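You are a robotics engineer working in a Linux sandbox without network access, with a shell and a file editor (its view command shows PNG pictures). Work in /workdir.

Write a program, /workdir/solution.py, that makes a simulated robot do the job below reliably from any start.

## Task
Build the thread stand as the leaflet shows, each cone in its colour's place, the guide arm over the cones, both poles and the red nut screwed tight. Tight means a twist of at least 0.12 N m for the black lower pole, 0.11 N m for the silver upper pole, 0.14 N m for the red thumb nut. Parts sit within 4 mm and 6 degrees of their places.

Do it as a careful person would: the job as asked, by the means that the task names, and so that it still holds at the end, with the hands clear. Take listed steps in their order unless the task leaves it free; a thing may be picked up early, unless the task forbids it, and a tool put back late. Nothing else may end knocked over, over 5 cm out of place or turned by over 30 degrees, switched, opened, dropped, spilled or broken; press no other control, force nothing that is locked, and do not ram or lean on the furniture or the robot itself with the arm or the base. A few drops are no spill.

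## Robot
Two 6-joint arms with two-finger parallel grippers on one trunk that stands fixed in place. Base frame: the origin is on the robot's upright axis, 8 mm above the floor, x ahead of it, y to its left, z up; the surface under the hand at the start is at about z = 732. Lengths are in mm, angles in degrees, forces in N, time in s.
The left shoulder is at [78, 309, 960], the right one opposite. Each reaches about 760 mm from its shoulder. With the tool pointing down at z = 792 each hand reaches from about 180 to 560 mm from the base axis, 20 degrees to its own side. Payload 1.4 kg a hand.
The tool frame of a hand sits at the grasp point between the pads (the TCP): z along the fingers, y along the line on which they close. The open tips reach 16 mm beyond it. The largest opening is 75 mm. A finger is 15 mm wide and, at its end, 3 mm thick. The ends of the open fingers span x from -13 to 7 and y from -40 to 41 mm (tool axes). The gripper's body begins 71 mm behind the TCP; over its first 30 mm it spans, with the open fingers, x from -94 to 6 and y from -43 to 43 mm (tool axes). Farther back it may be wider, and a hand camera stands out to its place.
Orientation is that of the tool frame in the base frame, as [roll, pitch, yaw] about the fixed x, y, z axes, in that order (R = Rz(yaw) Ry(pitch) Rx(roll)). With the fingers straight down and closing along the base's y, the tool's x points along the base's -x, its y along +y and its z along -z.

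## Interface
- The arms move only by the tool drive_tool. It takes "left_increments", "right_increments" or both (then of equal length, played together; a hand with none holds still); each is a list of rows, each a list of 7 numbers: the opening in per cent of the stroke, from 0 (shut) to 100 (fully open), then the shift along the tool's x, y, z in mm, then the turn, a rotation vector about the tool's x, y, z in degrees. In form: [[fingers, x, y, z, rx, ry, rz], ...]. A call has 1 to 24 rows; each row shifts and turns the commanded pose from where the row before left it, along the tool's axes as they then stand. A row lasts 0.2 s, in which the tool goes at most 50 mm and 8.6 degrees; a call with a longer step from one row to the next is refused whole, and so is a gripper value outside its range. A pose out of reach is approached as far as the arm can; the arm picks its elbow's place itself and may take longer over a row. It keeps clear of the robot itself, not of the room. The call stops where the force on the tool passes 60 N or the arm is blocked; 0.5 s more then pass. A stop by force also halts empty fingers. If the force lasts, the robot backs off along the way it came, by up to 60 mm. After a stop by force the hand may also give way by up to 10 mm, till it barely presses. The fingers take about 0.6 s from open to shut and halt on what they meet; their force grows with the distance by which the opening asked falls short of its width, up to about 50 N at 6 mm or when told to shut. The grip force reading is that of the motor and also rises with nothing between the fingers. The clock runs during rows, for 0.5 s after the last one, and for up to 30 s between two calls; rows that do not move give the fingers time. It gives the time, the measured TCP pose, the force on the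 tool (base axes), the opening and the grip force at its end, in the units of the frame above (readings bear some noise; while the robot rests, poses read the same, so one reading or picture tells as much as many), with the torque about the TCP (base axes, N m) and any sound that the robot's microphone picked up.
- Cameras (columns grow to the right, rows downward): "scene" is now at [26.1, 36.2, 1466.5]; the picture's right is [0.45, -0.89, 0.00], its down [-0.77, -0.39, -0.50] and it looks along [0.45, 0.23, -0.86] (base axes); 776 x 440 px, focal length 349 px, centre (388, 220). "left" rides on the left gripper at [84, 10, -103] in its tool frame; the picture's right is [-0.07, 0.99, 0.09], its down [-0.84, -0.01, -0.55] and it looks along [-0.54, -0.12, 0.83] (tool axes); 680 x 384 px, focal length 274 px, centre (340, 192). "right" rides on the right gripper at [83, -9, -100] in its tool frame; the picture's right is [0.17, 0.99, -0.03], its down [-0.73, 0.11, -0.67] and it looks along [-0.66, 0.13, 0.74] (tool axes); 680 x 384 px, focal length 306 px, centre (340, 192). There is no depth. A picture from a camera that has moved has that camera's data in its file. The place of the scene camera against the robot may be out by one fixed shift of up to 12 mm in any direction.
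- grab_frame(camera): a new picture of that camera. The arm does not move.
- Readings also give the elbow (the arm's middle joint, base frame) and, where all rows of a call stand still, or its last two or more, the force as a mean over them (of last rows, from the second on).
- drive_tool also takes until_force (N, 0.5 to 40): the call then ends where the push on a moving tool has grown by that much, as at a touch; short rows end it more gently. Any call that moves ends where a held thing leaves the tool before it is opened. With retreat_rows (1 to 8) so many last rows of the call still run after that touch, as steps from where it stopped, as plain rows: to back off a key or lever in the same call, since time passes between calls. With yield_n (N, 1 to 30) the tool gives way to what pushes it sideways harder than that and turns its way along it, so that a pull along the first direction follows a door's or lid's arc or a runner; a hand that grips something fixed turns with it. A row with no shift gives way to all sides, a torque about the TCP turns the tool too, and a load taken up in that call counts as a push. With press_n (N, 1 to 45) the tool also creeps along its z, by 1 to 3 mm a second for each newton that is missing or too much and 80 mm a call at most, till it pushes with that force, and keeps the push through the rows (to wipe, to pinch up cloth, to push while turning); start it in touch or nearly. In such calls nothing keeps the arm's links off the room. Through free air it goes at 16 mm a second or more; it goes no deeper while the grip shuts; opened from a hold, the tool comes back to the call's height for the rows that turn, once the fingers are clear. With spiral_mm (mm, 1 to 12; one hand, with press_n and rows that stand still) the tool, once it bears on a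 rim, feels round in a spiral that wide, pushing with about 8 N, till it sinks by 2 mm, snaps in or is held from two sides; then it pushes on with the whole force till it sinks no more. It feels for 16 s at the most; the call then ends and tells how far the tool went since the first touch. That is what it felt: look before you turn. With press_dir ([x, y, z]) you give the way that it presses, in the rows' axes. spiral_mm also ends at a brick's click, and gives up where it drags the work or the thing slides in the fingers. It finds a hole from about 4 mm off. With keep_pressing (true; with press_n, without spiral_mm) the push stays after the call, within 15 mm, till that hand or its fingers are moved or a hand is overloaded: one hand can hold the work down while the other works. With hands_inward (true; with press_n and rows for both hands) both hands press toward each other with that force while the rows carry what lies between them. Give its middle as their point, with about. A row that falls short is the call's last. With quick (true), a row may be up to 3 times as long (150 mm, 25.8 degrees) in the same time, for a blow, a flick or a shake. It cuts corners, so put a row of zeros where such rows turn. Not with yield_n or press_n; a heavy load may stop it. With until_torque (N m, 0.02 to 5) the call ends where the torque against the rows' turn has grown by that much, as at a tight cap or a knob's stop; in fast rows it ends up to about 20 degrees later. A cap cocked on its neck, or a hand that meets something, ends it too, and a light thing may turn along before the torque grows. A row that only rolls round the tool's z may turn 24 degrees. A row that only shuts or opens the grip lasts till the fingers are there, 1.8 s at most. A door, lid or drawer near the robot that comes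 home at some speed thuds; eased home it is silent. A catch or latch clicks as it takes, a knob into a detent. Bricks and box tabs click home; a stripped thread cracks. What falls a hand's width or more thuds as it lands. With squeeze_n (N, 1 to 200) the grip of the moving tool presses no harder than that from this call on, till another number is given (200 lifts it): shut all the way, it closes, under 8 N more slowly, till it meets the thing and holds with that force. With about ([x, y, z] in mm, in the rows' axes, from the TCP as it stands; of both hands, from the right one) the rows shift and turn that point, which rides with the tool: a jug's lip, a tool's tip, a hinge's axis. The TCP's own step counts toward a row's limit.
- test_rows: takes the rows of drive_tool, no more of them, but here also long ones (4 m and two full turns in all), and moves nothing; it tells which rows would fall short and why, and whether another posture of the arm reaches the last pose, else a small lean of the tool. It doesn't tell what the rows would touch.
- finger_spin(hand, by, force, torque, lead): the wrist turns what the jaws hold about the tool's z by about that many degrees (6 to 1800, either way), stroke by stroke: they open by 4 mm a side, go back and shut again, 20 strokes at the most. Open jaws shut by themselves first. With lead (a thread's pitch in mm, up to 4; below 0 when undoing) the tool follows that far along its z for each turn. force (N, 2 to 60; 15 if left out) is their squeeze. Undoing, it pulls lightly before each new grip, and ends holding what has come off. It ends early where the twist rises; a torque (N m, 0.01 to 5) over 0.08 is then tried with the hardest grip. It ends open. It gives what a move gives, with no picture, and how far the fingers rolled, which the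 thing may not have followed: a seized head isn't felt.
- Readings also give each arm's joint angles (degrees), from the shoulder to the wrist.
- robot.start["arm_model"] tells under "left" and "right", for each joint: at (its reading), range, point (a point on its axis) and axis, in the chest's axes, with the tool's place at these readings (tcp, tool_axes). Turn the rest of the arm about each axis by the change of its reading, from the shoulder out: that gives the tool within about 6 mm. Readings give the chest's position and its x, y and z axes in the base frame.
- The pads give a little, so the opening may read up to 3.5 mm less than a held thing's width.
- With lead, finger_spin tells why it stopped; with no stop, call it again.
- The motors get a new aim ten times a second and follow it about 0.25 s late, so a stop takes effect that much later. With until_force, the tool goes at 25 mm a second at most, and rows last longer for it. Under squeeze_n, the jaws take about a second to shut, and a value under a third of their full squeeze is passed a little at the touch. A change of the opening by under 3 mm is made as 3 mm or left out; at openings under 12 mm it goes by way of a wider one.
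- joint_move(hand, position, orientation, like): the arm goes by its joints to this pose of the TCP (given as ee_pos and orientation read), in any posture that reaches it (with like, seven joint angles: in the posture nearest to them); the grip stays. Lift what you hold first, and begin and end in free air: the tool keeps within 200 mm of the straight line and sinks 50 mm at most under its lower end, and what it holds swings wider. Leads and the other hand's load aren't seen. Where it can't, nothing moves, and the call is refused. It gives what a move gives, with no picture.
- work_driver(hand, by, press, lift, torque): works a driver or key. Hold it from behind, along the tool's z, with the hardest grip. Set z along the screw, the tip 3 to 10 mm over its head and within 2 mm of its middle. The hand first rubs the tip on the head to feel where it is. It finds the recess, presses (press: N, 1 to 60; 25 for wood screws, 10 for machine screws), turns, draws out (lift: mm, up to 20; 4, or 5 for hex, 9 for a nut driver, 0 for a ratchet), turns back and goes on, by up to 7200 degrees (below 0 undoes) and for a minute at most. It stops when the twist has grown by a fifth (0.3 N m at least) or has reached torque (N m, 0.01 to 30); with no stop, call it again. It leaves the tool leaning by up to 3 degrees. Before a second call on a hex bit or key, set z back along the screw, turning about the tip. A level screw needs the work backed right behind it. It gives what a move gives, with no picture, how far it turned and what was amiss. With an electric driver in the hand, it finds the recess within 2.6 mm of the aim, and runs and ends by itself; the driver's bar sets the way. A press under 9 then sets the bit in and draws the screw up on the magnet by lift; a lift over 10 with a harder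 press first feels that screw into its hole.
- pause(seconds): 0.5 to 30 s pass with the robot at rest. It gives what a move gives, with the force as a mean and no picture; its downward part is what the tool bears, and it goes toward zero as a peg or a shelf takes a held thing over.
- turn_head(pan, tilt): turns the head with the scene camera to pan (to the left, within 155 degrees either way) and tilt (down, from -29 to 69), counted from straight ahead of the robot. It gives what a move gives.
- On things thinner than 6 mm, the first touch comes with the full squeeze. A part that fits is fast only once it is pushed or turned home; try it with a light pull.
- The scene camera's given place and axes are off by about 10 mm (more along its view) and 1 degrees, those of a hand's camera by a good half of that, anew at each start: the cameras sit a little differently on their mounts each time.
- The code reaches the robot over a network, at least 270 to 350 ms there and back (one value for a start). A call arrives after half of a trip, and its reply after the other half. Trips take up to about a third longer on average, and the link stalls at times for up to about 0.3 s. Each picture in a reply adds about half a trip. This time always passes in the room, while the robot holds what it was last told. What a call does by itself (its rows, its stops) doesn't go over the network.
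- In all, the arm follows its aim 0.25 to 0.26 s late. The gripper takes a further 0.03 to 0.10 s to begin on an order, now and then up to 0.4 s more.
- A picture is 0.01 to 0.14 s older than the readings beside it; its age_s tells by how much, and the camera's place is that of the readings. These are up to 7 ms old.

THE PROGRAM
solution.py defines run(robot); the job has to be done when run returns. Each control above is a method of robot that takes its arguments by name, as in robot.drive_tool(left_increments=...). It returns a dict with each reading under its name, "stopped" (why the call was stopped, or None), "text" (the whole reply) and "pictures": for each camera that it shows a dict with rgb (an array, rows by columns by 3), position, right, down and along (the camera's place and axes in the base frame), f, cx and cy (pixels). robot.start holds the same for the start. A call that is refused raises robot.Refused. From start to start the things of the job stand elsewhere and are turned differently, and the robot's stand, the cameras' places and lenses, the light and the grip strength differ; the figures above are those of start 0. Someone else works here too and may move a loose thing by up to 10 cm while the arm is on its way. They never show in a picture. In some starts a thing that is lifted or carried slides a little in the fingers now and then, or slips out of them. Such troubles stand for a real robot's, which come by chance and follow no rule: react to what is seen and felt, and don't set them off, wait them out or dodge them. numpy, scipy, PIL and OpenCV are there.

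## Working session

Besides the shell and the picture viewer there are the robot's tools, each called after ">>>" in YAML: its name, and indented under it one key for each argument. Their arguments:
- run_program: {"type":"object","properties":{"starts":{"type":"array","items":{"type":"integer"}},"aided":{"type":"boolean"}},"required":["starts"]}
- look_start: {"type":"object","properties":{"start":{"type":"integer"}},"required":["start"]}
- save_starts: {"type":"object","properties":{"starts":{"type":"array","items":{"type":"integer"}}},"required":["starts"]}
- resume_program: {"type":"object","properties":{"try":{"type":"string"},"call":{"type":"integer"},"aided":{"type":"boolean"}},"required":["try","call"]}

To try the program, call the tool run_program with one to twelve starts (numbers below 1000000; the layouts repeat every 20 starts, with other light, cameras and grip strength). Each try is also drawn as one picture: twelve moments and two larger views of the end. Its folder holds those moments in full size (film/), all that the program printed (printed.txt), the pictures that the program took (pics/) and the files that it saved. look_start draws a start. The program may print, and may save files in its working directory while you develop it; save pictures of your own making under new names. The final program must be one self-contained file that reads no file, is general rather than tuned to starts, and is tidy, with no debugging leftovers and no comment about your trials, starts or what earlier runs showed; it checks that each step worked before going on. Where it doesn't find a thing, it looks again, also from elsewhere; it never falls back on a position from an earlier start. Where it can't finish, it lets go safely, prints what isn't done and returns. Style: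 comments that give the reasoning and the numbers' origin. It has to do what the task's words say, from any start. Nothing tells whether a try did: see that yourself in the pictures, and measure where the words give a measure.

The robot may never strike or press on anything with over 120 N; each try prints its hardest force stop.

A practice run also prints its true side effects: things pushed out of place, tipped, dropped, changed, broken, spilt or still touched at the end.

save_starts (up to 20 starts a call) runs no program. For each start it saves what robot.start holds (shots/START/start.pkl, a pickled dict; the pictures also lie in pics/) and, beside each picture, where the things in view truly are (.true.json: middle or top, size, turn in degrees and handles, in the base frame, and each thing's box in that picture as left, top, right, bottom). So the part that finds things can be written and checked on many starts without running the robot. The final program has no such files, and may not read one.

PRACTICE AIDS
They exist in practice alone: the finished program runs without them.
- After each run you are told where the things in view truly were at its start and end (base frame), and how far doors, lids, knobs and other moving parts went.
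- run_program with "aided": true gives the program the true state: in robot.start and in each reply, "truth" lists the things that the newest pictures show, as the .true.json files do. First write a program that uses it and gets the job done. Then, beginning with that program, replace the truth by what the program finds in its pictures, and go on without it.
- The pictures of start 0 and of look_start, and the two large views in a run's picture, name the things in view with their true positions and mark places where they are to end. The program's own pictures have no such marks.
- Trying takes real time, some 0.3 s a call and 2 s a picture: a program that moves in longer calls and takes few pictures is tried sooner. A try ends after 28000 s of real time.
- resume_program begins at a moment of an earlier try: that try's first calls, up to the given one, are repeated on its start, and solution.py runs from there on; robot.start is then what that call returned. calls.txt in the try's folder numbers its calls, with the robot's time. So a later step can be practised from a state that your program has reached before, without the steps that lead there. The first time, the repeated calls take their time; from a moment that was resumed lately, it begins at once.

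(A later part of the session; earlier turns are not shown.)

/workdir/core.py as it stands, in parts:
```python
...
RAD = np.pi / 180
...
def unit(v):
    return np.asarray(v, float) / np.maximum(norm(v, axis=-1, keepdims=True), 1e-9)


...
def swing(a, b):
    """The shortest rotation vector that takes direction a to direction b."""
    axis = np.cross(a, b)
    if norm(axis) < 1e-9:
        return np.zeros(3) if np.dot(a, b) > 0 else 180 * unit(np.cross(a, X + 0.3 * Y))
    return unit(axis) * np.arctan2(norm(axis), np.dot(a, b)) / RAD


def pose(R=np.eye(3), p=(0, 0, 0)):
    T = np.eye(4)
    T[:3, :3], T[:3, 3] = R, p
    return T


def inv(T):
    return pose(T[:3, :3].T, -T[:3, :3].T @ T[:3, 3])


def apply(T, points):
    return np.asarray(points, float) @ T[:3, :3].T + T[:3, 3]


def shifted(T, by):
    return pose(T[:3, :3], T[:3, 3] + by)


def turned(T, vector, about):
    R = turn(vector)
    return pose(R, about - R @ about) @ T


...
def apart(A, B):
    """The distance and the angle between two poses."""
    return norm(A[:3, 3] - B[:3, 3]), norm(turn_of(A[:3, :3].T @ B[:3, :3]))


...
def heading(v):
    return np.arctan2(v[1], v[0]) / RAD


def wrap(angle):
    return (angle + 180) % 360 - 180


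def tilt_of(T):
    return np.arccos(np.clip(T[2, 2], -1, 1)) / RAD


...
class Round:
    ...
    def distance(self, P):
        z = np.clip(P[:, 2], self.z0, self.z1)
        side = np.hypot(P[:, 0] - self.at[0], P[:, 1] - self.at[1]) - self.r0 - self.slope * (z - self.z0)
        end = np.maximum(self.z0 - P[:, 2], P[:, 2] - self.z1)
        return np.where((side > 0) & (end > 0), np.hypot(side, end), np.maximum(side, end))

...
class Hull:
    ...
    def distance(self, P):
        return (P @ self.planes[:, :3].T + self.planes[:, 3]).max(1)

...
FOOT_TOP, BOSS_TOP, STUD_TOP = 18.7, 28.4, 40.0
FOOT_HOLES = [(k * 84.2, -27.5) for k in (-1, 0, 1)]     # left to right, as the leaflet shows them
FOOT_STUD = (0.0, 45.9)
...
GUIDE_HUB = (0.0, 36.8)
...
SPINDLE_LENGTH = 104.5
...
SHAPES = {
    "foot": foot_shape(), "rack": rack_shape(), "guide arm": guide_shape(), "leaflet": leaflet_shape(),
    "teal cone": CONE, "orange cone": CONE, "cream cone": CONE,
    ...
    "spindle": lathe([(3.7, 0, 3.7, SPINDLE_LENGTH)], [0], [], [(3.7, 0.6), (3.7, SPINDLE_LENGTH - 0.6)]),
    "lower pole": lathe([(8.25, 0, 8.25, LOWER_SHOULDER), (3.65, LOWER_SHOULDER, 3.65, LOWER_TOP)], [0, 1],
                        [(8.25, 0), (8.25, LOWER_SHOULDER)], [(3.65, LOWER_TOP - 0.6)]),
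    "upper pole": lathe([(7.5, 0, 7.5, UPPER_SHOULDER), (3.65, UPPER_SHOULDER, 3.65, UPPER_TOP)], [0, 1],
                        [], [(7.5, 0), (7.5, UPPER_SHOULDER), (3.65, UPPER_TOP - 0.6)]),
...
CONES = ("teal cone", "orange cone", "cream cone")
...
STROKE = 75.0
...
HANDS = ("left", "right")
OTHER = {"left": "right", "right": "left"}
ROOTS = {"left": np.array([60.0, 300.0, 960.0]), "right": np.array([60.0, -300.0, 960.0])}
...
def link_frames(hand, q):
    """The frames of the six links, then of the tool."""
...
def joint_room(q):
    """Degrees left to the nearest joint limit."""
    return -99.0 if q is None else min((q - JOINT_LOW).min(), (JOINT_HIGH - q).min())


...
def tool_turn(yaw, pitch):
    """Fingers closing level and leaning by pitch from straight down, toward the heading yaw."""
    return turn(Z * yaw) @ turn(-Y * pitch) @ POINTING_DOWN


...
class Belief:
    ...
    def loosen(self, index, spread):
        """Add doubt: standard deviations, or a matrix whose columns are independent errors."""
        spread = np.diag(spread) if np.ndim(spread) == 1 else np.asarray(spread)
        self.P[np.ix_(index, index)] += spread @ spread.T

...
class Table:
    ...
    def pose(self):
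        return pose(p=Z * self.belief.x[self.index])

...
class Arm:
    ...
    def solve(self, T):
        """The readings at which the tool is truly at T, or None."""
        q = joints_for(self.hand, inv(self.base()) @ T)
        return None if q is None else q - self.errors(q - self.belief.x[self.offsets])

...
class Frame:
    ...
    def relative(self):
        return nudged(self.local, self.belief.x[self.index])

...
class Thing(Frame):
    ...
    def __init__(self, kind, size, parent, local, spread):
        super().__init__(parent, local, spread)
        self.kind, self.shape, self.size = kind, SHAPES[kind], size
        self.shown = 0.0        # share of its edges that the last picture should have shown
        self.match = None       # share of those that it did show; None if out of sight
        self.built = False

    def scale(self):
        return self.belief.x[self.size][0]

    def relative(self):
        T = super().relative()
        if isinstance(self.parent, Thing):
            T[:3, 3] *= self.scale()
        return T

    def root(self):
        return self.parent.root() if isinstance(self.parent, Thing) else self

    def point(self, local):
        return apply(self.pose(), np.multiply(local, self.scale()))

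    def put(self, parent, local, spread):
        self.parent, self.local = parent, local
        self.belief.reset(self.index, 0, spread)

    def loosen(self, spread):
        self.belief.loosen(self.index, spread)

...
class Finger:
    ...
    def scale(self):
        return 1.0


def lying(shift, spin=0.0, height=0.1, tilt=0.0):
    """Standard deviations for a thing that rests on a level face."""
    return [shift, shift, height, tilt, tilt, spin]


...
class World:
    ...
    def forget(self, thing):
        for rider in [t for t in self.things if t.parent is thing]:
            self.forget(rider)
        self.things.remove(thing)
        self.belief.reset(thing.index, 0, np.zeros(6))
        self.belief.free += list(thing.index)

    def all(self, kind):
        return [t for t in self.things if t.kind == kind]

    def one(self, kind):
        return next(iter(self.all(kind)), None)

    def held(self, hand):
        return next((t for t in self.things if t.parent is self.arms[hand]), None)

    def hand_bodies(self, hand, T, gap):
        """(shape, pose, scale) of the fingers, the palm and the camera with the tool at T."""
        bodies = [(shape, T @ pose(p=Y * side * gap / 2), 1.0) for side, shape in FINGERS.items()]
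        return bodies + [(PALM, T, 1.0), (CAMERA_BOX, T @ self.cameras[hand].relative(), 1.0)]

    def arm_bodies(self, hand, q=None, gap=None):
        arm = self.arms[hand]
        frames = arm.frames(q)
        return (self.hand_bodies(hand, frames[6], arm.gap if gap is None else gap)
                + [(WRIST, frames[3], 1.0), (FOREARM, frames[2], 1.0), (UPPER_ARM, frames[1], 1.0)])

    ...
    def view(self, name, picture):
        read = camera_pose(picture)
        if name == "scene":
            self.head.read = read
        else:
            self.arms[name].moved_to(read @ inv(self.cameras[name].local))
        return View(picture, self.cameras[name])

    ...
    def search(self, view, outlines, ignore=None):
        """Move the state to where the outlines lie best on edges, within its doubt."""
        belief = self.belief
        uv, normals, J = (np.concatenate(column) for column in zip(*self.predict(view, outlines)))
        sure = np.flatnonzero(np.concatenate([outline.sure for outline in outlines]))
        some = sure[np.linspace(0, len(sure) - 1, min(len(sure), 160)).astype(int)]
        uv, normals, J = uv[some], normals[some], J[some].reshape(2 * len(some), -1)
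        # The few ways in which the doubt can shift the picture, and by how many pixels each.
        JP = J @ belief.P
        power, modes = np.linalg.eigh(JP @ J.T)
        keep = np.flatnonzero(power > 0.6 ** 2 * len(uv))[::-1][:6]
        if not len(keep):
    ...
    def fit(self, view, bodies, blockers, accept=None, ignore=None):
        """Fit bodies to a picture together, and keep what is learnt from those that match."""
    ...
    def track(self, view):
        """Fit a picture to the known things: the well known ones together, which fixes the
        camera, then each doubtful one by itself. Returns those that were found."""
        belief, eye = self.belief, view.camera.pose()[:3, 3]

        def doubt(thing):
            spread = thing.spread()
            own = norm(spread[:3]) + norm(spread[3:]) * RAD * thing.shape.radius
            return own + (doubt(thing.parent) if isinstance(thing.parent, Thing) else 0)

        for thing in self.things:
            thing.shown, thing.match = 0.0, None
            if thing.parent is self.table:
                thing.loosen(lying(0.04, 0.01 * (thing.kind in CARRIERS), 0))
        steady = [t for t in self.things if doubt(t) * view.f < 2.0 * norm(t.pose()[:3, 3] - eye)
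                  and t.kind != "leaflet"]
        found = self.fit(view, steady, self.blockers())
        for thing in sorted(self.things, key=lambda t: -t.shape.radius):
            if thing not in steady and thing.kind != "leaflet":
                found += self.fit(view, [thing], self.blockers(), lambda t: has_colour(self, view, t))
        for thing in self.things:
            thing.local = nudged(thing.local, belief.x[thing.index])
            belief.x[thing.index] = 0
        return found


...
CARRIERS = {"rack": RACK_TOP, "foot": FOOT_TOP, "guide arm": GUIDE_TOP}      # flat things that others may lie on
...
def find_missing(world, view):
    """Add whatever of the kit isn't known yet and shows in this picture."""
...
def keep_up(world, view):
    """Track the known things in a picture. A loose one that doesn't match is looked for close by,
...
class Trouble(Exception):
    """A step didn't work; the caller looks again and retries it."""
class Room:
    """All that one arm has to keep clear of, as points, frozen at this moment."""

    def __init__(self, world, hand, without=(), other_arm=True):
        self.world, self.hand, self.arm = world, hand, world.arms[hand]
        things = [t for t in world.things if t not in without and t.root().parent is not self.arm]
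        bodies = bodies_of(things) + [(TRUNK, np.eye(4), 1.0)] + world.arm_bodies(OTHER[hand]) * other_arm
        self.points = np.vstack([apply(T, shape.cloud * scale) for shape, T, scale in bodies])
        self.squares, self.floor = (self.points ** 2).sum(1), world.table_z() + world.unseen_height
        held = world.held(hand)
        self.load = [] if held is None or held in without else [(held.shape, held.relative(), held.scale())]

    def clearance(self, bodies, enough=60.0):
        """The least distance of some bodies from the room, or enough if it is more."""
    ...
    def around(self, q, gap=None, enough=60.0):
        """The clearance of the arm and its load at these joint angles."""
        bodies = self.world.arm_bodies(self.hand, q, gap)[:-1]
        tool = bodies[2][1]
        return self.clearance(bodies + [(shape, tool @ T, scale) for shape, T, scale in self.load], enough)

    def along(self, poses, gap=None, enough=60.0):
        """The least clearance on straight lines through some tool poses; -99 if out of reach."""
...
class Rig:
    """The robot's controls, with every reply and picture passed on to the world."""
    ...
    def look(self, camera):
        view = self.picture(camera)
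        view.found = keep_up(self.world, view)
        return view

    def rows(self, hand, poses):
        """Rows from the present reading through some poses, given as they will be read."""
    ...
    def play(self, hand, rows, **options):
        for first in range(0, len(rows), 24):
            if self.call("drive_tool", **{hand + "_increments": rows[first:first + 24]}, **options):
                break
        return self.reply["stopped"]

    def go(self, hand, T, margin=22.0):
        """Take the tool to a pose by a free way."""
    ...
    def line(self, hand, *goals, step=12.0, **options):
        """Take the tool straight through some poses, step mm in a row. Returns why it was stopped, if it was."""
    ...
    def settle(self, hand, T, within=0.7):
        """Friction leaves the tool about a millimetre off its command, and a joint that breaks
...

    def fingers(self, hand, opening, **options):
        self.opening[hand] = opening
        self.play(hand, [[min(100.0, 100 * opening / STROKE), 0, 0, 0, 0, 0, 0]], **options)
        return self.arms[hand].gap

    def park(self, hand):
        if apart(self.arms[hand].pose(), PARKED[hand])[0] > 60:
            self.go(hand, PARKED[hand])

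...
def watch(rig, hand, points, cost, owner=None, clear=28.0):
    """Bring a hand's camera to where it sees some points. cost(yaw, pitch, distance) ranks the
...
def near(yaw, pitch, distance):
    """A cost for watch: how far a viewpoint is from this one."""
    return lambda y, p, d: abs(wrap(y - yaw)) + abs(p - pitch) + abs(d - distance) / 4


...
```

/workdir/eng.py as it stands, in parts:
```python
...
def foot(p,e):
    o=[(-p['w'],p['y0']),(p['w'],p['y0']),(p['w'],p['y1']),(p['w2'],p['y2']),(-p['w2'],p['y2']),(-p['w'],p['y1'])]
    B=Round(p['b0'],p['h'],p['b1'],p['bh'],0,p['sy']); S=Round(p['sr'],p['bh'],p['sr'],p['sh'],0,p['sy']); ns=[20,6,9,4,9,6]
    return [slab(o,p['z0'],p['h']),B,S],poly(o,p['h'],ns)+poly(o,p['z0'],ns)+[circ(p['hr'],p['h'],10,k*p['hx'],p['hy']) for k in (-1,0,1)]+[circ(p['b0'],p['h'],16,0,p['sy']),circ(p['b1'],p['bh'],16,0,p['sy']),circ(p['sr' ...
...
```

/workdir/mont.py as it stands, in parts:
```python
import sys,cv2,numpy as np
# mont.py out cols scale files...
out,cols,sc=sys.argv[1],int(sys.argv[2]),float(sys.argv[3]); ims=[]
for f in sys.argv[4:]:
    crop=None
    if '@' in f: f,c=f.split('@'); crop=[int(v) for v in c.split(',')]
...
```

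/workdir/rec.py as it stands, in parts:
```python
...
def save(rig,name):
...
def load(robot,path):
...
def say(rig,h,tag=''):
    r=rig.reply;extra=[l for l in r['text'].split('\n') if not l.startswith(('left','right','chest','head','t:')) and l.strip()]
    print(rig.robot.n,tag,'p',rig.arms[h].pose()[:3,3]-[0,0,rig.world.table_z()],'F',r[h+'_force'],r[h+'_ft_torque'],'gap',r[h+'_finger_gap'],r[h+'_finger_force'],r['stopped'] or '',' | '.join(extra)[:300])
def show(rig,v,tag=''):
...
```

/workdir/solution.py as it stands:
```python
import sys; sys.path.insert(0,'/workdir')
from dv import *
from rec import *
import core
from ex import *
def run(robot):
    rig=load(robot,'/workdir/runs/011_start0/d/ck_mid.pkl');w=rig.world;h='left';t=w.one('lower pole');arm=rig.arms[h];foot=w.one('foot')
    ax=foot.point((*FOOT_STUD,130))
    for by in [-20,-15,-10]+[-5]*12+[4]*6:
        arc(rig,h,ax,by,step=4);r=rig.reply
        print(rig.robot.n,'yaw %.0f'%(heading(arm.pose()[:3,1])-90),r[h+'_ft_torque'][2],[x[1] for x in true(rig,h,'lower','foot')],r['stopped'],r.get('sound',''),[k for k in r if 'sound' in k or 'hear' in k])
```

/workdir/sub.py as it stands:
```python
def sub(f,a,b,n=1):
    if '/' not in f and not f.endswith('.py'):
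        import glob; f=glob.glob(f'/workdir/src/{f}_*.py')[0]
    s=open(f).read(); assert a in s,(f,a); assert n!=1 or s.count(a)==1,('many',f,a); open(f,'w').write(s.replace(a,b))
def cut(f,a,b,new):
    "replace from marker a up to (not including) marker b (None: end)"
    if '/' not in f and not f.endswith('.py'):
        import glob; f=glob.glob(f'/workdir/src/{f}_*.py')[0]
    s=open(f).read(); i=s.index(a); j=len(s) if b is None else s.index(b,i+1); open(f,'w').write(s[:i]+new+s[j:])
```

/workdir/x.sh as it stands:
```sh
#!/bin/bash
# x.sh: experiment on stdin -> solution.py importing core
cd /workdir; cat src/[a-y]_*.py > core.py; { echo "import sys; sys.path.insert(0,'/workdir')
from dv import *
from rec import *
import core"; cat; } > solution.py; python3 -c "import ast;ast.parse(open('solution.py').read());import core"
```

```bash
cd /workdir && python3 - <<'E'
from sub import *
sub('c','''        self.built = False
''','''        self.steady = False     # a hand's camera has seen it since it last moved
        self.built = False
''')
sub('c','''        self.parent, self.local = parent, local
        self.belief.reset''','''        self.parent, self.local, self.steady = parent, local, False
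        if isinstance(parent, Thing):
            self.local = pose(local[:3, :3], local[:3, 3] / self.scale())
        self.belief.reset''')
cut('d','''        belief, eye = self.belief, view.camera.pose()[:3, 3]

        def doubt''','''        for thing in self.things:
            thing.shown''','''        belief = self.belief
''')
cut('d','''        steady = [t for t''','''        found = self.fit(view, steady''','''        steady = [t for t in self.things if t.steady or t.root() is not t and not t.built
                  or t.parent is self.table and self.unseen_height and t.kind != "leaflet"]
''')
sub('d','''            belief.x[thing.index] = 0
''','''            belief.x[thing.index] = 0
            thing.steady |= thing in found and view.camera.parent is not self.head
''')
sub('f','''    def __init__(self, world, hand, without=(), other_arm=True):
        self.world, self.hand, self.arm = world, hand, world.arms[hand]
''','''    def __init__(self, world, hand, without=(), close_work=False):
        """For close work the other arm is taken to be out of the way, and the fingers, which
        then move slowly and under the camera, need a third of the clearance."""
        self.world, self.hand, self.arm, self.close_work = world, hand, world.arms[hand], close_work
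''')
sub('f','world.arm_bodies(OTHER[hand]) * other_arm','world.arm_bodies(OTHER[hand]) * (not close_work)')
sub('f','''        return self.clearance(bodies + [(shape, tool @ T, scale) for shape, T, scale in self.load], enough)
''','''        if self.close_work:
            enough, bodies = 3 * self.clearance(bodies[:2], enough / 3), bodies[2:]
        return self.clearance(bodies + [(shape, tool @ T, scale) for shape, T, scale in self.load], enough)
''')
sub('f','''        view.found = keep_up(self.world, view)
''','''        view.found = keep_up(self.world, view)
        if view.found:
            find_missing(self.world, view)
''')
sub('f','''    def fingers(self''','''    def downward(self, hand):
        """The direction, in the axes of the rows, that takes the tool truly down."""
        arm = self.arms[hand]
        A, B = (link_frames(hand, arm.solve(shifted(arm.pose(), -Z * drop)))[6] for drop in (0, 1))
        return np.round(unit((inv(A) @ B)[:3, 3]), 4).tolist()

    def press(self, hand, force, rows, **options):
        """Creep straight down for so many rows, or until something pushes back with that force."""
        still = self.rows(hand, [link_frames(hand, self.arms[hand].q)[6]] * rows)
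        return self.play(hand, still, press_n=force, press_dir=self.downward(hand), **options)

    def fingers(self''')
E
cat > src/h_plan.py <<'E'


# ----------------------------------------------------------------------------
# Choosing grips. The stand is too far and too high for fingers that point straight
# down, so they lean forward. They always close level, across the part's axis.
# ----------------------------------------------------------------------------
class Grip:
    """How a kind of part is held. heights: where on its axis the pads may take it; bite: how far
    behind the tips (low parts get the very tips); lift: what frees it from where it stands;
    axis: where the axis, and the hole or pin that mates, lies in the part."""

    def __init__(self, heights, width, bite, squeeze, lift=30.0, axis=(0.0, 0.0)):
        self.heights, self.width, self.bite, self.squeeze, self.lift = heights, width, bite, squeeze, lift
        self.axis, self.gap = np.array([*axis, 0.0]), min(STROKE, width + 18)

    def tool(self, at, yaw, pitch):
        """The tool pose for a point on the axis. At the tips, the lower corner of a leaning pad holds."""
        R = tool_turn(yaw, pitch)
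        return pose(R, at - R @ (0 if self.bite else pitch / 12, 0, 15 - self.bite))


GRIPS = {
    "lower pole": Grip((95, 65), 16.5, 11, 40), "upper pole": Grip((70, 40), 15.0, 11, 40),
    "spindle": Grip((88, 72), 7.4, 11, 45, lift=55), "dish": Grip((7,), 20.2, 0, 40),
    "centre": Grip((12, 19), 35.0, 0, 30), "guide arm": Grip((8,), 20.6, 0, 50, axis=GUIDE_HUB),
    "nut": Grip((6.5,), 28.5, 0, 25), "eyelet": Grip((7,), 13.8, 0, 25),
    **{cone: Grip((76,), 46.0, 9, 25) for cone in CONES},
}
PITCHES = (35, 42, 27, 48, 18, 52, 56, 8, 62, 70, 0, 80, -12)
YAWS = np.arange(-90, 91, 10)       # from the arm's own direction


class Seat:
    """Where a part goes: its axis meets the point `at` of the thing `on`, then it sinks by depth."""

    def __init__(self, kind, on, at, depth, push=8.0, thread=0.0):
        self.kind, self.on, self.at, self.depth, self.push, self.thread = kind, on, at, depth * on.scale(), push, thread

    def entry(self):
        return self.on.point(self.at)

    def bottom(self):
        return self.entry() - Z * self.depth


def backed_off(T):
    """Where the hand waits before it takes a part and after it has let go."""
    return shifted(T, Z * 12 - 45 * T[:3, 2])


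def access_cost(room, T, gap, lift, limit=np.inf):
    """How awkward it is to reach a tool pose from behind and to go straight up from it. inf if it can't be
    done or is above limit."""
    arm, poses = room.arm, [backed_off(T), T, shifted(T, Z * lift)]
    least = min(joint_room(arm.solve(P)) for P in poses)
    cost = 1.5 * max(0, 15 - least) + abs(wrap(heading(T[:3, 1]) - 90 - heading(T[:3, 3] - arm.root))) / 4
    if least < 0 or cost >= limit:
        return np.inf
    clear = room.around(arm.solve(T), gap, 20)
    if clear > 4:
        clear = room.along(poses, gap, clear)
    return cost + 3 * (20 - clear) if clear > 4 else np.inf


def best_yaw(room, grip, at, pitch, lift):
    """(cost, yaw) of the easiest way to hold a round part at a point."""
    best = np.inf, None
    for yaw in heading(at - room.arm.root) + np.array(sorted(YAWS, key=abs)):
        cost = access_cost(room, grip.tool(at, yaw, pitch), grip.gap, lift, best[0])
        best = (cost, yaw) if cost < best[0] else best
    return best


def fits_hand(world, hand, thing, T):
    """Whether the part stays clear of the palm and the camera with the tool at T."""
    P = thing.point(thing.shape.cloud)
    return all(shape.distance(apply(inv(B), P)).min() > 5 for shape, B, _ in world.hand_bodies(hand, T, 0)[2:])


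class Carry:
    """One way to take a part somewhere: the hand, its grip, and its yaw at both ends."""

    def __init__(self, cost, hand, height, pitch, take_yaw, put_yaw):
        self.cost, self.hand, self.height, self.pitch = cost, hand, height, pitch
        self.take_yaw, self.put_yaw = take_yaw, put_yaw


def plan_carry(world, thing, bottom, lift, spin=None, hands=HANDS):
    """The easiest Carry that stands an upright part's axis on the point bottom, coming down by
    lift, or None. spin is how far the part has to turn on the way, if that matters."""
    grip, best = GRIPS[thing.kind], Carry(np.inf, *[None] * 5)
    for hand in hands:
        room = Room(world, hand, [thing], close_work=True)
        for pitch, height in itertools.product(PITCHES, grip.heights):
            source, target = thing.point(grip.axis + Z * height), bottom + Z * height * thing.scale()
            base = abs(pitch - PITCHES[0]) / 2 + 8 * grip.heights.index(height)
            if base >= best.cost:
                continue
            if spin is None:
                take, take_yaw = best_yaw(room, grip, source, pitch, grip.lift)
                put, put_yaw = best_yaw(room, grip, target, pitch, lift) if base + take < best.cost else (np.inf, None)
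                ways = [(take + put, take_yaw, put_yaw)]
            else:
                ways = [(access_cost(room, grip.tool(source, yaw, pitch), grip.gap, grip.lift, best.cost)
                         + access_cost(room, grip.tool(target, yaw + spin, pitch), grip.gap, lift, best.cost),
                         yaw, yaw + spin) for yaw in heading(source - room.arm.root) + YAWS]
            for cost, take_yaw, put_yaw in ways:
                if base + cost < best.cost and fits_hand(world, hand, thing, grip.tool(source, take_yaw, pitch)):
                    best = Carry(base + cost, hand, height, pitch, take_yaw, put_yaw)
    return best if best.hand else None


def plan_strokes(world, thing):
    """(hand, height, pitch, first yaw, last yaw) of the widest clockwise stroke on a part that is screwed."""
    grip, best = GRIPS[thing.kind], (0, None)
    for hand in HANDS:
        room = Room(world, hand, [thing], close_work=True)
        for pitch, height in itertools.product(PITCHES, grip.heights):
            at, run = thing.point(Z * height), []
            for yaw in heading(at - room.arm.root) + YAWS[np.abs(YAWS) <= 60]:
                T = grip.tool(at, yaw, pitch)
                q = room.arm.solve(T)
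                free = (joint_room(q) > 5 and room.around(q, grip.gap, 12) > 10 and fits_hand(world, hand, thing, T)
                        and joint_room(room.arm.solve(backed_off(T))) > 0)
                run = run + [yaw] if free else []
                if len(run) > max(best[0], 2):
                    best = len(run), (hand, height, pitch, run[-1], run[0])
    return best[1]
E
cat > src/i_skills.py <<'E'


# ----------------------------------------------------------------------------
# Taking, inserting and screwing.
# ----------------------------------------------------------------------------
def doubt_about(thing, pivot, shift, tilt):
    """Independent errors of a pose: shifts, and turns about a pivot given in the parent's frame."""
    errors = np.diag(np.r_[shift, tilt].astype(float))
    errors[:3, 3:] = np.cross(np.diag(tilt) * RAD, thing.relative()[:3, 3] - pivot).T
    return errors


def yaw_of(T):
    return heading(T[:3, 1]) - 90


def check_hold(rig, hand):
    """The pads give, so the opening reads up to 3.5 mm less than the part's width."""
    thing = rig.world.held(hand)
    if rig.arms[hand].gap < GRIPS[thing.kind].width * 0.85 - 3.5:
        rig.world.forget(thing)
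        raise Trouble("the %s slipped out of the fingers" % thing.kind)


def reach_for(rig, hand, thing, tool):
    """Bring the open fingers round a part, looking at it on the way. tool() is the pose for it."""
    rig.park(OTHER[hand])
    rig.fingers(hand, GRIPS[thing.kind].gap)
    for _ in range(4):
        aim = backed_off(tool())
        rig.go(hand, aim)
        seen = thing in rig.look(hand).found
        if thing not in rig.world.things:
            raise Trouble("the %s is no longer where it was" % thing.kind)
        if apart(aim, backed_off(tool()))[0] < 4:
            break
    if not seen and not thing.built and not confirm(rig, hand, thing):
        raise Trouble("the %s doesn't show where it was" % thing.kind)
    if apart(rig.arms[hand].pose(), aim)[0] > 10:
        rig.go(hand, backed_off(tool()))
    if rig.line(hand, tool(), step=8):
        raise Trouble("the hand met something beside the %s" % thing.kind)
    rig.look(hand)
    rig.settle(hand, tool())


def confirm(rig, hand, thing):
    """Look at a part from two other sides. One that shows from neither is forgotten."""
    middle = thing.point(thing.shape.middle)
    for side in (35, -35):
        wish = near(heading(middle - ROOTS[hand]) + side, 15, 210)
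        if watch(rig, hand, middle + Z * (thing.shape.middle[2] + 3), wish) and thing in rig.look(hand).found:
            return True
    if thing in rig.world.things and not thing.built:
        rig.world.forget(thing)
    return False


def take(rig, thing, carry):
    hand, grip, arm = carry.hand, GRIPS[thing.kind], rig.arms[carry.hand]
    reach_for(rig, hand, thing, lambda: grip.tool(thing.point(grip.axis + Z * carry.height), carry.take_yaw, carry.pitch))
    rig.fingers(hand, 0, squeeze_n=grip.squeeze)
    # The pads centre the part between them.
    local = inv(arm.pose()) @ thing.pose()
    local[1, 3] -= apply(local, (grip.axis + Z * carry.height) * thing.scale())[1]
    thing.put(arm, local, np.zeros(6))
    check_hold(rig, hand)
    stopped = rig.line(hand, shifted(arm.pose(), Z * grip.lift), step=7)
    check_hold(rig, hand)
    if stopped:
        raise Trouble("the %s doesn't come free" % thing.kind)


def over(rig, hand, point, yaw, spin=None):
    """The tool pose that has the held part upright with its axis on a point. The hand heads
    to yaw, unless spin gives the heading of the part's x."""
    thing, T = rig.world.held(hand), rig.arms[hand].pose()
    mouth = thing.point(GRIPS[thing.kind].axis)
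    T = turned(T, swing(thing.pose()[:3, 2], Z), mouth)
    by = yaw - yaw_of(T) if spin is None else spin - heading((T @ thing.relative())[:3, 0])
    return shifted(turned(T, Z * by, mouth), point - mouth)


def see_in_hand(rig, hand):
    """A part may have slid in the fingers, so measure anew how it is held."""
    thing = rig.world.held(hand)
    thing.loosen(doubt_about(thing, Z * 10, (1.5, 0.3, 1.5), (1.0, 3.0, 1.0)))
    thing.steady = False
    return thing in rig.look(hand).found


def insert(rig, hand, seat, yaw):
    """Line the held part up over its seat, and lower it until it rests there."""
    world, arm, thing = rig.world, rig.arms[hand], rig.world.held(hand)

    def aim(up):
        spin = heading(world.one("foot").pose()[:3, 0]) if thing.kind == "guide arm" else None
        return over(rig, hand, seat.entry() + Z * up, yaw, spin)

    def sunk():
        return (seat.entry() - thing.point(GRIPS[thing.kind].axis))[2]

    rig.go(hand, aim(16))
    for attempt in range(4):
        check_hold(rig, hand)
        seen = see_in_hand(rig, hand)
        if attempt or not seen:
            # The other hand's camera, from the side, sees what this one can't: the distance.
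            def across(y, p, d):
                return abs(abs(wrap(y - yaw)) - 90) / 2 + abs(p - 25) / 2 + d / 4
            if watch(rig, OTHER[hand], seat.entry() + Z * 2, across):
                rig.look(OTHER[hand])
        rig.line(hand, aim(5), step=5)
        rig.look(hand)
        rig.settle(hand, aim(3))
        trace(rig, hand, "hover", thing, seat)
        rig.press(hand, 6, 5)
        trace(rig, hand, "entered", thing, seat)
        if sunk() < min(seat.depth - seat.thread, 5.5) and attempt:
            rig.press(hand, 8, 3, spiral_mm=3)
            trace(rig, hand, "spiral", thing, seat)
        check_hold(rig, hand)
        if sunk() > min(seat.depth - seat.thread, 5.5):
            break
        rig.line(hand, shifted(arm.pose(), Z * 14), step=5)
    else:
        raise Trouble("the %s doesn't find its seat" % thing.kind)
    rest = seat.depth - seat.thread - sunk()
    if rest > 10:
        rig.line(hand, shifted(arm.pose(), -Z * (rest - 5)), step=5, until_force=20)
        trace(rig, hand, "lowered", thing, seat)
    rig.press(hand, seat.push, 6)
    trace(rig, hand, "pushed", thing, seat)
    check_hold(rig, hand)


def let_go(rig, hand, parent):
    """Open the fingers; the part stays on parent, about where the hand had it."""
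    thing = rig.world.held(hand)
    T = thing.pose()
    rig.fingers(hand, GRIPS[thing.kind].gap)
    thing.put(parent, inv(parent.pose()) @ T, np.zeros(6))
    thing.loosen(doubt_about(thing, apply(thing.relative(), GRIPS[thing.kind].axis), (1, 1, 3),
                             (1.5, 1.5, 2.0 * (thing.kind in CARRIERS))))


def withdraw(rig, hand):
    rig.line(hand, backed_off(rig.arms[hand].pose()), step=10)


def twist(rig, hand, thing, by, **options):
    """Turn the hand clockwise about a part's axis. Returns the torque against it at the end."""
    T, about, count = rig.arms[hand].pose(), thing.pose()[:3, 3], int(abs(by) / 7) + 1
    rig.line(hand, *[turned(T, -Z * by * (i + 1) / count, about) for i in range(count)], **options)
    lever = rig.arms[hand].pose()[:3, 3] - about
    return rig.reply[hand + "_ft_torque"][2] + np.cross(lever / 1000, rig.reply[hand + "_force"])[2]


def screw(rig, thing):
    """Turn a part that sits on its thread until it is tight. Returns the twist reached in N m."""
    world, grip = rig.world, GRIPS[thing.kind]
    strokes = plan_strokes(world, thing)
    if strokes is None:
        raise Trouble("no hand can turn the %s" % thing.kind)
    hand, height, pitch, first, last = strokes
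    print("strokes", strokes)
    arm = rig.arms[hand]

    def tool():
        return grip.tool(thing.point(Z * height), first, pitch)

    def wind_back():
        rig.fingers(hand, grip.width + 12)
        twist(rig, hand, thing, wrap(yaw_of(arm.pose()) - first))
        thing.loosen(lying(0, height=0.4))
        rig.look(hand)
        rig.settle(hand, tool(), 1.2)

    reach_for(rig, hand, thing, tool)
    for stroke in range(int(2400 / (first - last))):
        rig.fingers(hand, 0, squeeze_n=grip.squeeze)
        push = dict(press_n=4, press_dir=rig.downward(hand)) if stroke < 2 else {}
        torque = twist(rig, hand, thing, first - last, until_torque=0.25, **push)
        print(" stroke", stroke, "%.2f" % torque, thing.relative()[:3, 3], rig.reply["stopped"])
        if rig.reply["stopped"] or torque > 0.25:
            break
        wind_back()
    wind_back()
    rig.fingers(hand, 0, squeeze_n=grip.squeeze)
    print(" final", np.array([twist(rig, hand, thing, 6) for _ in range(6)]))
    rig.fingers(hand, grip.gap)
    withdraw(rig, hand)
    return hand
E
cat > ex.py <<'E'
from dv import *
from rec import *
import core
def true(rig,cam,*names):
    T=rig.robot.grab_frame(camera=cam).get('truth') or []
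    return [(t['centre'],t['yaw'],t['tilt']) for n in names for t in T if n in t['name']]
def trace(rig,h,tag,thing,seat):
    r=rig.reply;extra=[l for l in r['text'].split('\n') if not l.startswith(('left','right','chest','head','t:')) and l.strip()]
    print(' ',rig.robot.n,tag,thing.point(GRIPS[thing.kind].axis)-seat.entry(),'m %.2f'%(thing.match or 0),'F',r[h+'_force'],r[h+'_finger_gap'],' | '.join(extra)[:200])
core.trace=trace
_look=Rig.look
def look(self,c):
    v=_look(self,c);show(self,v);return v
Rig.look=look
def inst(rig,t,seat):
    w=rig.world;foot=w.one('foot')
    spin=wrap(heading(foot.pose()[:3,0])-heading(t.pose()[:3,0])) if t.kind=='guide arm' else None
    t0=time.time();c=plan_carry(w,t,seat.bottom(),seat.depth+16,spin);print(t.kind,c and np.array([c.cost,c.height,c.pitch,c.take_yaw,c.put_yaw]),c and c.hand,'%.1f'%(time.time()-t0))
    if c is None: return
    take(rig,t,c);insert(rig,c.hand,seat,c.put_yaw);let_go(rig,c.hand,foot);t.built=True;withdraw(rig,c.hand);rig.look(c.hand)
    print('  placed',t.match,t.relative()[:3,3]/t.scale(),tilt_of(t.pose()));save(rig,t.kind[:3]+str(rig.robot.n))
E
./x.sh <<'E'
from ex import *
def run(robot):
    rig=load(robot,'/workdir/runs/007_start0/d/ck_survey.pkl');w=rig.world;foot=w.one('foot')
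    for t in w.things: t.steady=t.kind!='leaflet'
    t=w.one('lower pole');inst(rig,t,Seat(t.kind,foot,(*FOOT_STUD,STUD_TOP),11.6,thread=4.3));screw(rig,t);save(rig,'screwed')
    S=w.all('spindle')
    for t,at in zip(S,FOOT_HOLES): inst(rig,t,Seat(t.kind,foot,(*at,FOOT_TOP),12))
    for t,s in zip(w.all('dish'),S): inst(rig,t,Seat(t.kind,s,(0,0,SPINDLE_LENGTH),s.relative()[2,3]+SPINDLE_LENGTH-FOOT_TOP))
    for t,s in zip(w.all('centre'),S): inst(rig,t,Seat(t.kind,s,(0,0,SPINDLE_LENGTH),s.relative()[2,3]+SPINDLE_LENGTH-35))
    for k,s in zip(CONES,S): t=w.one(k);inst(rig,t,Seat(t.kind,s,(0,0,SPINDLE_LENGTH),s.relative()[2,3]+SPINDLE_LENGTH-35))
E
```

```text
(no output)
```

>>> resume_program:
  try: "007_start0"
  call: 47
  aided: true

```text
start 0: the program ran to its end; ended at 1023 s after 488 calls; force stops 0; side effects: none; picture: runs/013_start0/film.png
truly, at the start (base frame, mm): steel spindle middle [493.0, -98.0, 792.0], turned -142.0 degrees; black cone dish middle [275.0, 515.0, 740.0], turned 13.0 degrees; white cone centre middle [302.0, 310.0, 746.0], turned 131.0 degrees; teal thread cone middle [412.0, 394.0, 784.0], turned -138.0 degrees; steel spindle middle [491.0, -145.0, 792.0], turned 8.0 degrees; black cone dish middle [434.0, 552.0, 740.0], turned -176.0 degrees; white cone centre middle [626.0, 305.0, 746.0], turned 83.0 degrees; orange thread cone middle [499.0, 386.0, 784.0], turned 168.0 degrees; steel spindle middle [489.0, -193.0, 792.0], turned -153.0 degrees; black cone dish middle [568.0, 515.0, 740.0], turned 115.0 degrees; white cone centre middle [572.0, 684.0, 746.0], turned 36.0 degrees; cream thread cone middle [337.0, 412.0, 784.0], turned -96.0 degrees; green guide arm middle [390.0, 30.0, 741.0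], turned -104.0 degrees; pink thread eyelet middle [638.0, -120.0, 739.0], turned 45.0 degrees; pink thread eyelet middle [440.0, -313.0, 739.0], turned -61.0 degrees; pink thread eyelet middle [288.0, -6.0, 739.0], turned 115.0 degrees
truly, at the end (base frame, mm): black cone dish middle [465.0, 237.0, 759.0], turned 0.0 degrees; teal thread cone middle [466.0, 238.0, 807.0], turned -151.0 degrees; black cone dish middle [547.0, 91.0, 759.0], turned 139.0 degrees; orange thread cone middle [508.0, 164.0, 807.0], turned 130.0 degrees; black cone dish middle [506.0, 164.0, 759.0], turned 93.0 degrees; cream thread cone middle [549.0, 91.0, 807.0], turned -161.0 degrees; green guide arm middle [390.0, 30.0, 741.0], turned -104.0 degrees; pink thread eyelet middle [638.0, -120.0, 739.0], turned 45.0 degrees; pink thread eyelet middle [440.0, -313.0, 739.0], turned -61.0 degrees; pink thread eyelet middle [288.0, -6.0, 739.0], turned 115.0 degrees; black lower pole middle [569.0, 201.0, 826.0], turned -149.0 degrees; silver upper pole middle [541.0, -201.0, 817.0], turned -100.0 degrees; red thumb nut middle [455.0, -225.0, 761.0], turned -166.0 degrees; thread stand foot middle [529.0, 178.0, 752.0], turned -60.0 degrees; parts rack middle [492.0, -169.0, 755.0], turned -93.0 degrees; leaflet middle [772.0, 457.0, 873.0], turned -82.0 degrees
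0] 36.5 
  396 pushed [  1.94  -0.19 -71.47] m 0.97 F [-3.4, 0.4, 6.3] 36.5 
  placed 0.8 [-83.12 -26.32  36.04] 0.32778418408181875
checkpoint cen399 399
centre [ 3.5  12.   42.   68.58 46.51] right 1.7
  422 hover [ 0.14 -0.27  2.43] m 0.88 F [-5.8, -6.8, -1.0] 37.2 
  423 entered [3.4  3.84 0.89] m 0.88 F [-5.7, -6.4, 4.5] 37.2 
  428 hover [-0.31  0.29  3.09] m 0.88 F [5.4, 6.7, 1.9] 37.2 
  429 entered [2.93 3.81 1.18] m 0.88 F [3.1, 4.8, 5.0] 37.2 
  430 spiral [  0.64  -0.62 -69.29] m 0.88 F [-0.4, 0.1, 1.0] 37.2 the right tool went since the first touch: [-3.4, -6.9, -71.7] | stopped in row 3 (right hand): it sank and bears again, or is held from two sides; the commanded pose is now the measured one
  431 pushed [  2.24   0.8  -72.96] m 0.88 F [-7.5, -7.9, 10.4] 37.2 
  placed 0.8409090909090909 [  0.34 -25.68  36.81] 2.6891849123715312
checkpoint cen434 434
centre [  5.21  12.    35.    37.05 -32.93] left 0.2
  460 hover [0.48 0.23 3.82] m 0.89 F [-4.2, 1.8, -0.5] 37.4 
  461 entered [  0.94   0.21 -10.17] m 0.89 F [1.7, -1.7, 1.2] 37.4 
  462 lowered [  0.71   0.19 -64.76] m 0.89 F [0.7, -0.8, 2.3] 37.4 
  463 pushed [  0.42  -0.02 -70.02] m 0.89 F [-1.0, 1.5, 9.3] 37.4 
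  placed None [ 84.86 -27.39  34.83] 0.04771792946614335
checkpoint cen466 466
teal cone [ 2.52 76.   35.    5.7  -8.21] left 0.1
  480 hover [-0.13 -0.08  3.  ] m 0.00 F [1.2, -1.0, -2.7] 46.1 
  481 entered [  0.34  -0.01 -10.23] m 0.00 F [-0.4, -0.4, 0.8] 46.1 
  482 lowered [  2.42  -0.23 -66.86] m 0.00 F [0.0, 0.3, 0.8] 46.1 
  483 pushed [  2.    -0.51 -85.03] m 0.00 F [-3.5, 0.6, 7.7] 46.1 
  placed None [-82.57 -25.95  22.09] 0.3322194305569767
checkpoint tea486 486
orange cone [  2.52  76.    35.    21.59 -16.48] left 0.1
  503 hover [-0.36  0.09  2.3 ] m 0.87 F [-1.9, 0.7, -3.2] 46.3 
  504 entered [  1.23  -0.98 -10.48] m 0.87 F [0.7, 0.5, 0.0] 46.3 
  505 lowered [  3.04  -1.29 -66.49] m 0.87 F [0.1, -0.2, 0.8] 46.3 
  506 pushed [  4.11  -1.54 -84.21] m 0.87 F [-1.3, 0.0, 4.8] 46.3 
  placed None [  3.41 -24.94  21.87] 0.36985841566584376
checkpoint ora509 509
cream cone [  5.06  76.    35.    42.87 -22.87] left 0.1
  529 hover [0.01 0.11 1.82] m 0.90 F [1.5, -0.6, -2.4] 45.1 
  530 entered [ 0.24  0.01 -9.08] m 0.90 F [-0.5, 0.1, 1.4] 45.1 
  531 lowered [  1.25  -0.46 -65.43] m 0.90 F [1.0, 0.3, 0.4] 45.1 
  532 pushed [  2.75  -0.63 -83.1 ] m 0.90 F [-2.0, 0.6, 7.6] 45.1 
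  placed 0.9423076923076923 [ 86.41 -25.48  22.91] 0.05286494737755599
checkpoint cre535 535
```

```bash
cd /workdir; cut -c1-170 runs/013_start0/printed.txt | head -120
```

```text
lower pole [  6.5   95.    48.   -39.98 -10.65] left 0.1
  65 hover [-0.29 -0.66  3.89] m 0.95 F [-1.8, 1.5, 1.0] 16.3 
  66 entered [ 1.11 -0.36 -6.21] m 0.95 F [-0.9, -0.3, 1.7] 16.3 
  67 pushed [ 3.57 -0.91 -8.95] m 0.95 F [-4.1, 0.4, 7.9] 16.3 
  placed None [ 2.55 48.57 31.05] 0.7651925475128815
checkpoint low70 70
strokes ('left', 95, 35, np.float64(49.34396411206872), np.float64(-70.65603588793128))
 stroke 0 0.07 [-0.4  46.4  31.85] None
 stroke 1 0.10 [-0.26 46.26 31.81] None
 stroke 2 0.11 [-0.21 46.17 31.34] None
 stroke 3 0.10 [-0.18 46.11 30.99] None
 stroke 4 0.08 [-0.17 46.08 30.59] None
 stroke 5 0.03 [-0.16 46.05 30.23] None
 stroke 6 0.10 [-0.14 46.02 29.91] None
 stroke 7 0.08 [-0.14 46.03 29.46] None
 stroke 8 -0.21 [-0.14 46.03 29.46] stopped in row 18 (left hand): the torque grew by the amount asked; the commanded pose is now the measured one
 final [0.29 0.35 0.34 0.22 0.3  0.36]
checkpoint screwed 151
spindle [  0.    88.    35.   -42.34  -8.23] left 0.0
  168 hover [1.06 0.15 3.13] m 0.82 F [-3.8, 0.4, -0.1] 6.5 
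  169 entered [ 0.49 -0.01  0.25] m 0.82 F [-1.7, 0.3, 6.3] 6.5 
  180 hover [0.39 0.13 3.16] m 0.92 F [-2.5, 0.5, 0.1] 6.5 
  181 entered [0.29 0.24 1.76] m 0.92 F [0.6, -1.0, 5.8] 6.5 
  182 spiral [2.73 2.06 1.21] m 0.92 F [-3.7, -0.4, 8.2] 6.5 the left tool went since the first touch: [-1.0, 0.9, 0.2]
  192 hover [-0.28  0.16  2.47] m 0.95 F [-3.2, 1.2, 0.5] 6.5 
  193 entered [-0.63  0.56  1.59] m 0.95 F [-3.1, 0.6, 7.1] 6.5 
  194 spiral [1.44 1.69 1.2 ] m 0.95 F [-0.5, -1.3, 9.6] 6.5 the left tool went since the first touch: [-1.1, 0.6, 0.2]
  203 hover [-0.15 -0.34  3.42] m 0.00 F [1.6, -0.5, 0.2] 6.5 
  204 entered [-0.11 -0.86  1.43] m 0.00 F [-3.4, 0.7, 0.5] 6.5 
  205 spiral [  3.19   0.4  -14.3 ] m 0.00 F [-5.5, -0.4, 9.7] 6.5 the left tool went since the first touch: [-0.1, 1.1, -0.1]
  206 pushed [  3.08   0.19 -14.31] m 0.00 F [-4.0, 0.2, 9.4] 6.5 
  placed None [-82.86 -24.71   4.37] 2.4826789734994614
checkpoint spi209 209
spindle [  3.5   88.    42.   -45.8  -16.49] left 0.1
  226 hover [ 0.26 -0.49  3.1 ] m 0.94 F [-3.4, 0.9, -0.3] 6.7 
  227 entered [ 6.77 -2.79 -0.1 ] m 0.94 F [-0.5, 0.8, 10.0] 6.7 
  236 hover [-0.34  0.    3.95] m 0.00 F [-3.9, 1.3, 0.7] 6.7 
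  237 entered [ 8.09 -2.6  -0.49] m 0.00 F [-4.7, -0.1, 8.9] 6.7 
  238 spiral [14.77 -7.91 -0.98] m 0.00 F [3.1, 1.3, 6.2] 6.7 the left tool went since the first touch: [-0.3, -0.6, -0.9]
  250 hover [ 0.1  -0.84  2.68] m 0.86 F [1.6, -0.8, -0.7] 6.7 
  251 entered [ 1.59 -0.85  0.91] m 0.86 F [-2.4, -0.3, 8.7] 6.7 
  252 spiral [ 6.65 -2.8  -0.82] m 0.86 F [-0.6, -0.4, 10.7] 6.7 the left tool went since the first touch: [-1.3, 0.1, -0.4]
  263 hover [ 0.51 -0.12  3.16] m 0.00 F [-3.4, 1.0, -0.1] 6.7 
  264 entered [ 1.79 -1.2  -9.15] m 0.00 F [-2.0, 0.4, 1.9] 6.7 
  265 pushed [  2.04  -1.47 -14.55] m 0.00 F [-2.4, 0.2, 7.7] 6.5 
  placed 0.9473684210526315 [  1.8  -26.1    1.47] 0.9349378924086984
checkpoint spi268 268
spindle [ 3.5  88.   42.   14.64 39.16] right 0.1
  292 hover [ 0.15 -0.73  2.47] m 0.96 F [3.9, 2.0, 0.3] 6.5 
  293 entered [  0.22  -0.15 -11.7 ] m 0.96 F [0.6, -0.4, 0.5] 6.5 
  294 pushed [  0.22  -0.16 -18.4 ] m 0.96 F [-1.5, -1.9, 9.7] 6.5 
  placed None [ 84.45 -27.39   0.29] 0.061208739995861905
checkpoint spi297 297
dish [61.    7.   42.    5.55 -8.21] left 1.0
  318 hover [-0.22  0.4   3.5 ] m 0.00 F [-0.8, -0.2, 1.8] 19.9 
  319 entered [  0.32  -0.25 -11.42] m 0.00 F [-0.3, 1.1, 2.4] 19.9 
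  320 lowered [  0.09   0.14 -84.73] m 0.00 F [-1.9, -0.4, 2.5] 19.9 
  321 pushed [  0.71   0.62 -86.5 ] m 0.00 F [0.8, -0.4, -3.0] 19.9 
  placed 0.9925373134328358 [-84.01 -28.    19.45] 0.11412936488271402
checkpoint dis324 324
dish [53.63  7.   42.   13.3  -6.54] left 0.8
  342 hover [-0.38  0.07  3.91] m 0.97 F [-0.5, 0.4, 2.1] 19.7 
  343 entered [  0.47   0.17 -11.39] m 0.97 F [1.7, -0.4, 2.2] 19.7 
  344 lowered [  1.39   0.5  -83.66] m 0.97 F [-2.5, -0.1, 2.6] 19.7 
  345 pushed [  1.27   0.38 -86.85] m 0.97 F [-2.5, 0.4, 1.7] 19.7 
  placed 0.9925373134328358 [  0.31 -27.71  19.43] 0.11473225456236638
checkpoint dis348 348
dish [ 48.97   7.    42.    34.37 -12.9 ] left 0.9
  370 hover [0.18 0.03 2.92] m 0.00 F [-2.6, 1.0, 0.9] 20.2 
  371 entered [  0.39  -0.15 -11.55] m 0.00 F [0.6, -0.2, 1.8] 20.2 
  372 lowered [  0.74   0.66 -81.52] m 0.00 F [-0.2, -0.2, 1.5] 20.2 
  373 pushed [  0.36  -0.14 -87.21] m 0.00 F [-7.0, 4.4, 9.9] 20.2 
  placed 0.9550561797752809 [ 84.2  -28.25  19.27] 0.04859069633861423
checkpoint dis376 376
centre [ 4.01 12.   35.    0.92 -8.22] left 0.3
  393 hover [-0.25  0.17  3.05] m 0.97 F [-0.1, -1.1, 0.8] 36.5 
  394 entered [ 0.7   0.23 -7.84] m 0.97 F [-1.1, -0.4, 2.5] 36.5 
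  395 lowered [  0.22   0.06 -67.49] m 0.97 F [3.2, -1.2, 0.0] 36.5 
  396 pushed [  1.94  -0.19 -71.47] m 0.97 F [-3.4, 0.4, 6.3] 36.5 
  placed 0.8 [-83.12 -26.32  36.04] 0.32778418408181875
checkpoint cen399 399
centre [ 3.5  12.   42.   68.58 46.51] right 1.7
  422 hover [ 0.14 -0.27  2.43] m 0.88 F [-5.8, -6.8, -1.0] 37.2 
  423 entered [3.4  3.84 0.89] m 0.88 F [-5.7, -6.4, 4.5] 37.2 
  428 hover [-0.31  0.29  3.09] m 0.88 F [5.4, 6.7, 1.9] 37.2 
  429 entered [2.93 3.81 1.18] m 0.88 F [3.1, 4.8, 5.0] 37.2 
  430 spiral [  0.64  -0.62 -69.29] m 0.88 F [-0.4, 0.1, 1.0] 37.2 the right tool went since the first touch: [-3.4, -6.9, -71.7] | stopped in row 3 (right hand): it sank
  431 pushed [  2.24   0.8  -72.96] m 0.88 F [-7.5, -7.9, 10.4] 37.2 
  placed 0.8409090909090909 [  0.34 -25.68  36.81] 2.6891849123715312
checkpoint cen434 434
centre [  5.21  12.    35.    37.05 -32.93] left 0.2
  460 hover [0.48 0.23 3.82] m 0.89 F [-4.2, 1.8, -0.5] 37.4 
  461 entered [  0.94   0.21 -10.17] m 0.89 F [1.7, -1.7, 1.2] 37.4 
  462 lowered [  0.71   0.19 -64.76] m 0.89 F [0.7, -0.8, 2.3] 37.4 
  463 pushed [  0.42  -0.02 -70.02] m 0.89 F [-1.0, 1.5, 9.3] 37.4 
  placed None [ 84.86 -27.39  34.83] 0.04771792946614335
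checkpoint cen466 466
teal cone [ 2.52 76.   35.    5.7  -8.21] left 0.1
  480 hover [-0.13 -0.08  3.  ] m 0.00 F [1.2, -1.0, -2.7] 46.1 
  481 entered [  0.34  -0.01 -10.23] m 0.00 F [-0.4, -0.4, 0.8] 46.1 
  482 lowered [  2.42  -0.23 -66.86] m 0.00 F [0.0, 0.3, 0.8] 46.1 
  483 pushed [  2.    -0.51 -85.03] m 0.00 F [-3.5, 0.6, 7.7] 46.1 
  placed None [-82.57 -25.95  22.09] 0.3322194305569767
checkpoint tea486 486
orange cone [  2.52  76.    35.    21.59 -16.48] left 0.1
  503 hover [-0.36  0.09  2.3 ] m 0.87 F [-1.9, 0.7, -3.2] 46.3 
  504 entered [  1.23  -0.98 -10.48] m 0.87 F [0.7, 0.5, 0.0] 46.3 
  505 lowered [  3.04  -1.29 -66.49] m 0.87 F [0.1, -0.2, 0.8] 46.3 
  506 pushed [  4.11  -1.54 -84.21] m 0.87 F [-1.3, 0.0, 4.8] 46.3 
  placed None [  3.41 -24.94  21.87] 0.36985841566584376
checkpoint ora509 509
cream cone [  5.06  76.    35.    42.87 -22.87] left 0.1
  529 hover [0.01 0.11 1.82] m 0.90 F [1.5, -0.6, -2.4] 45.1 
  530 entered [ 0.24  0.01 -9.08] m 0.90 F [-0.5, 0.1, 1.4] 45.1 
  531 lowered [  1.25  -0.46 -65.43] m 0.90 F [1.0, 0.3, 0.4] 45.1 
  532 pushed [  2.75  -0.63 -83.1 ] m 0.90 F [-2.0, 0.6, 7.6] 45.1 
  placed 0.9423076923076923 [ 86.41 -25.48  22.91] 0.05286494737755599
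checkpoint cre535 535
```

View /workdir/runs/013_start0/film.png

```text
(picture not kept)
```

```bash
cd /workdir && ls runs/013_start0/d/o* | sed 's/.*\/o0//;s/.png//' | tr '\n' ' '; D=runs/013_start0/d; python3 mont.py v/m.png 3 .8 $D/o0070.png@380,0,980,560 $D/o0209.png@380,0,980,560 $(ls $D/o020[0-3].png | tail -1)@380,0,980,560 $(ls $D/o031[0-8].png | tail -1)@380,0,980,560 $(ls $D/o047[5-9].png | tail -1)@380,0,980,560 $(ls $D/o016[0-8].png | tail -1)@380,0,980,560
```

```text
051 053 061 063 070 073 075 088 095 101 107 115 121 127 133 142 154 156 160 163 165 171 173 175 184 186 188 196 198 200 209 214 216 221 223 229 232 234 240 242 254 256 268 272 274 285 287 289 297 302 304 315 317 324 327 329 336 339 341 348 354 356 363 366 368 376 380 382 388 390 399 405 407 412 414 425 427 434 439 441 443 446 455 457 466 469 471 476 478 486 489 491 496 498 509 512 514 524 526 535 
```

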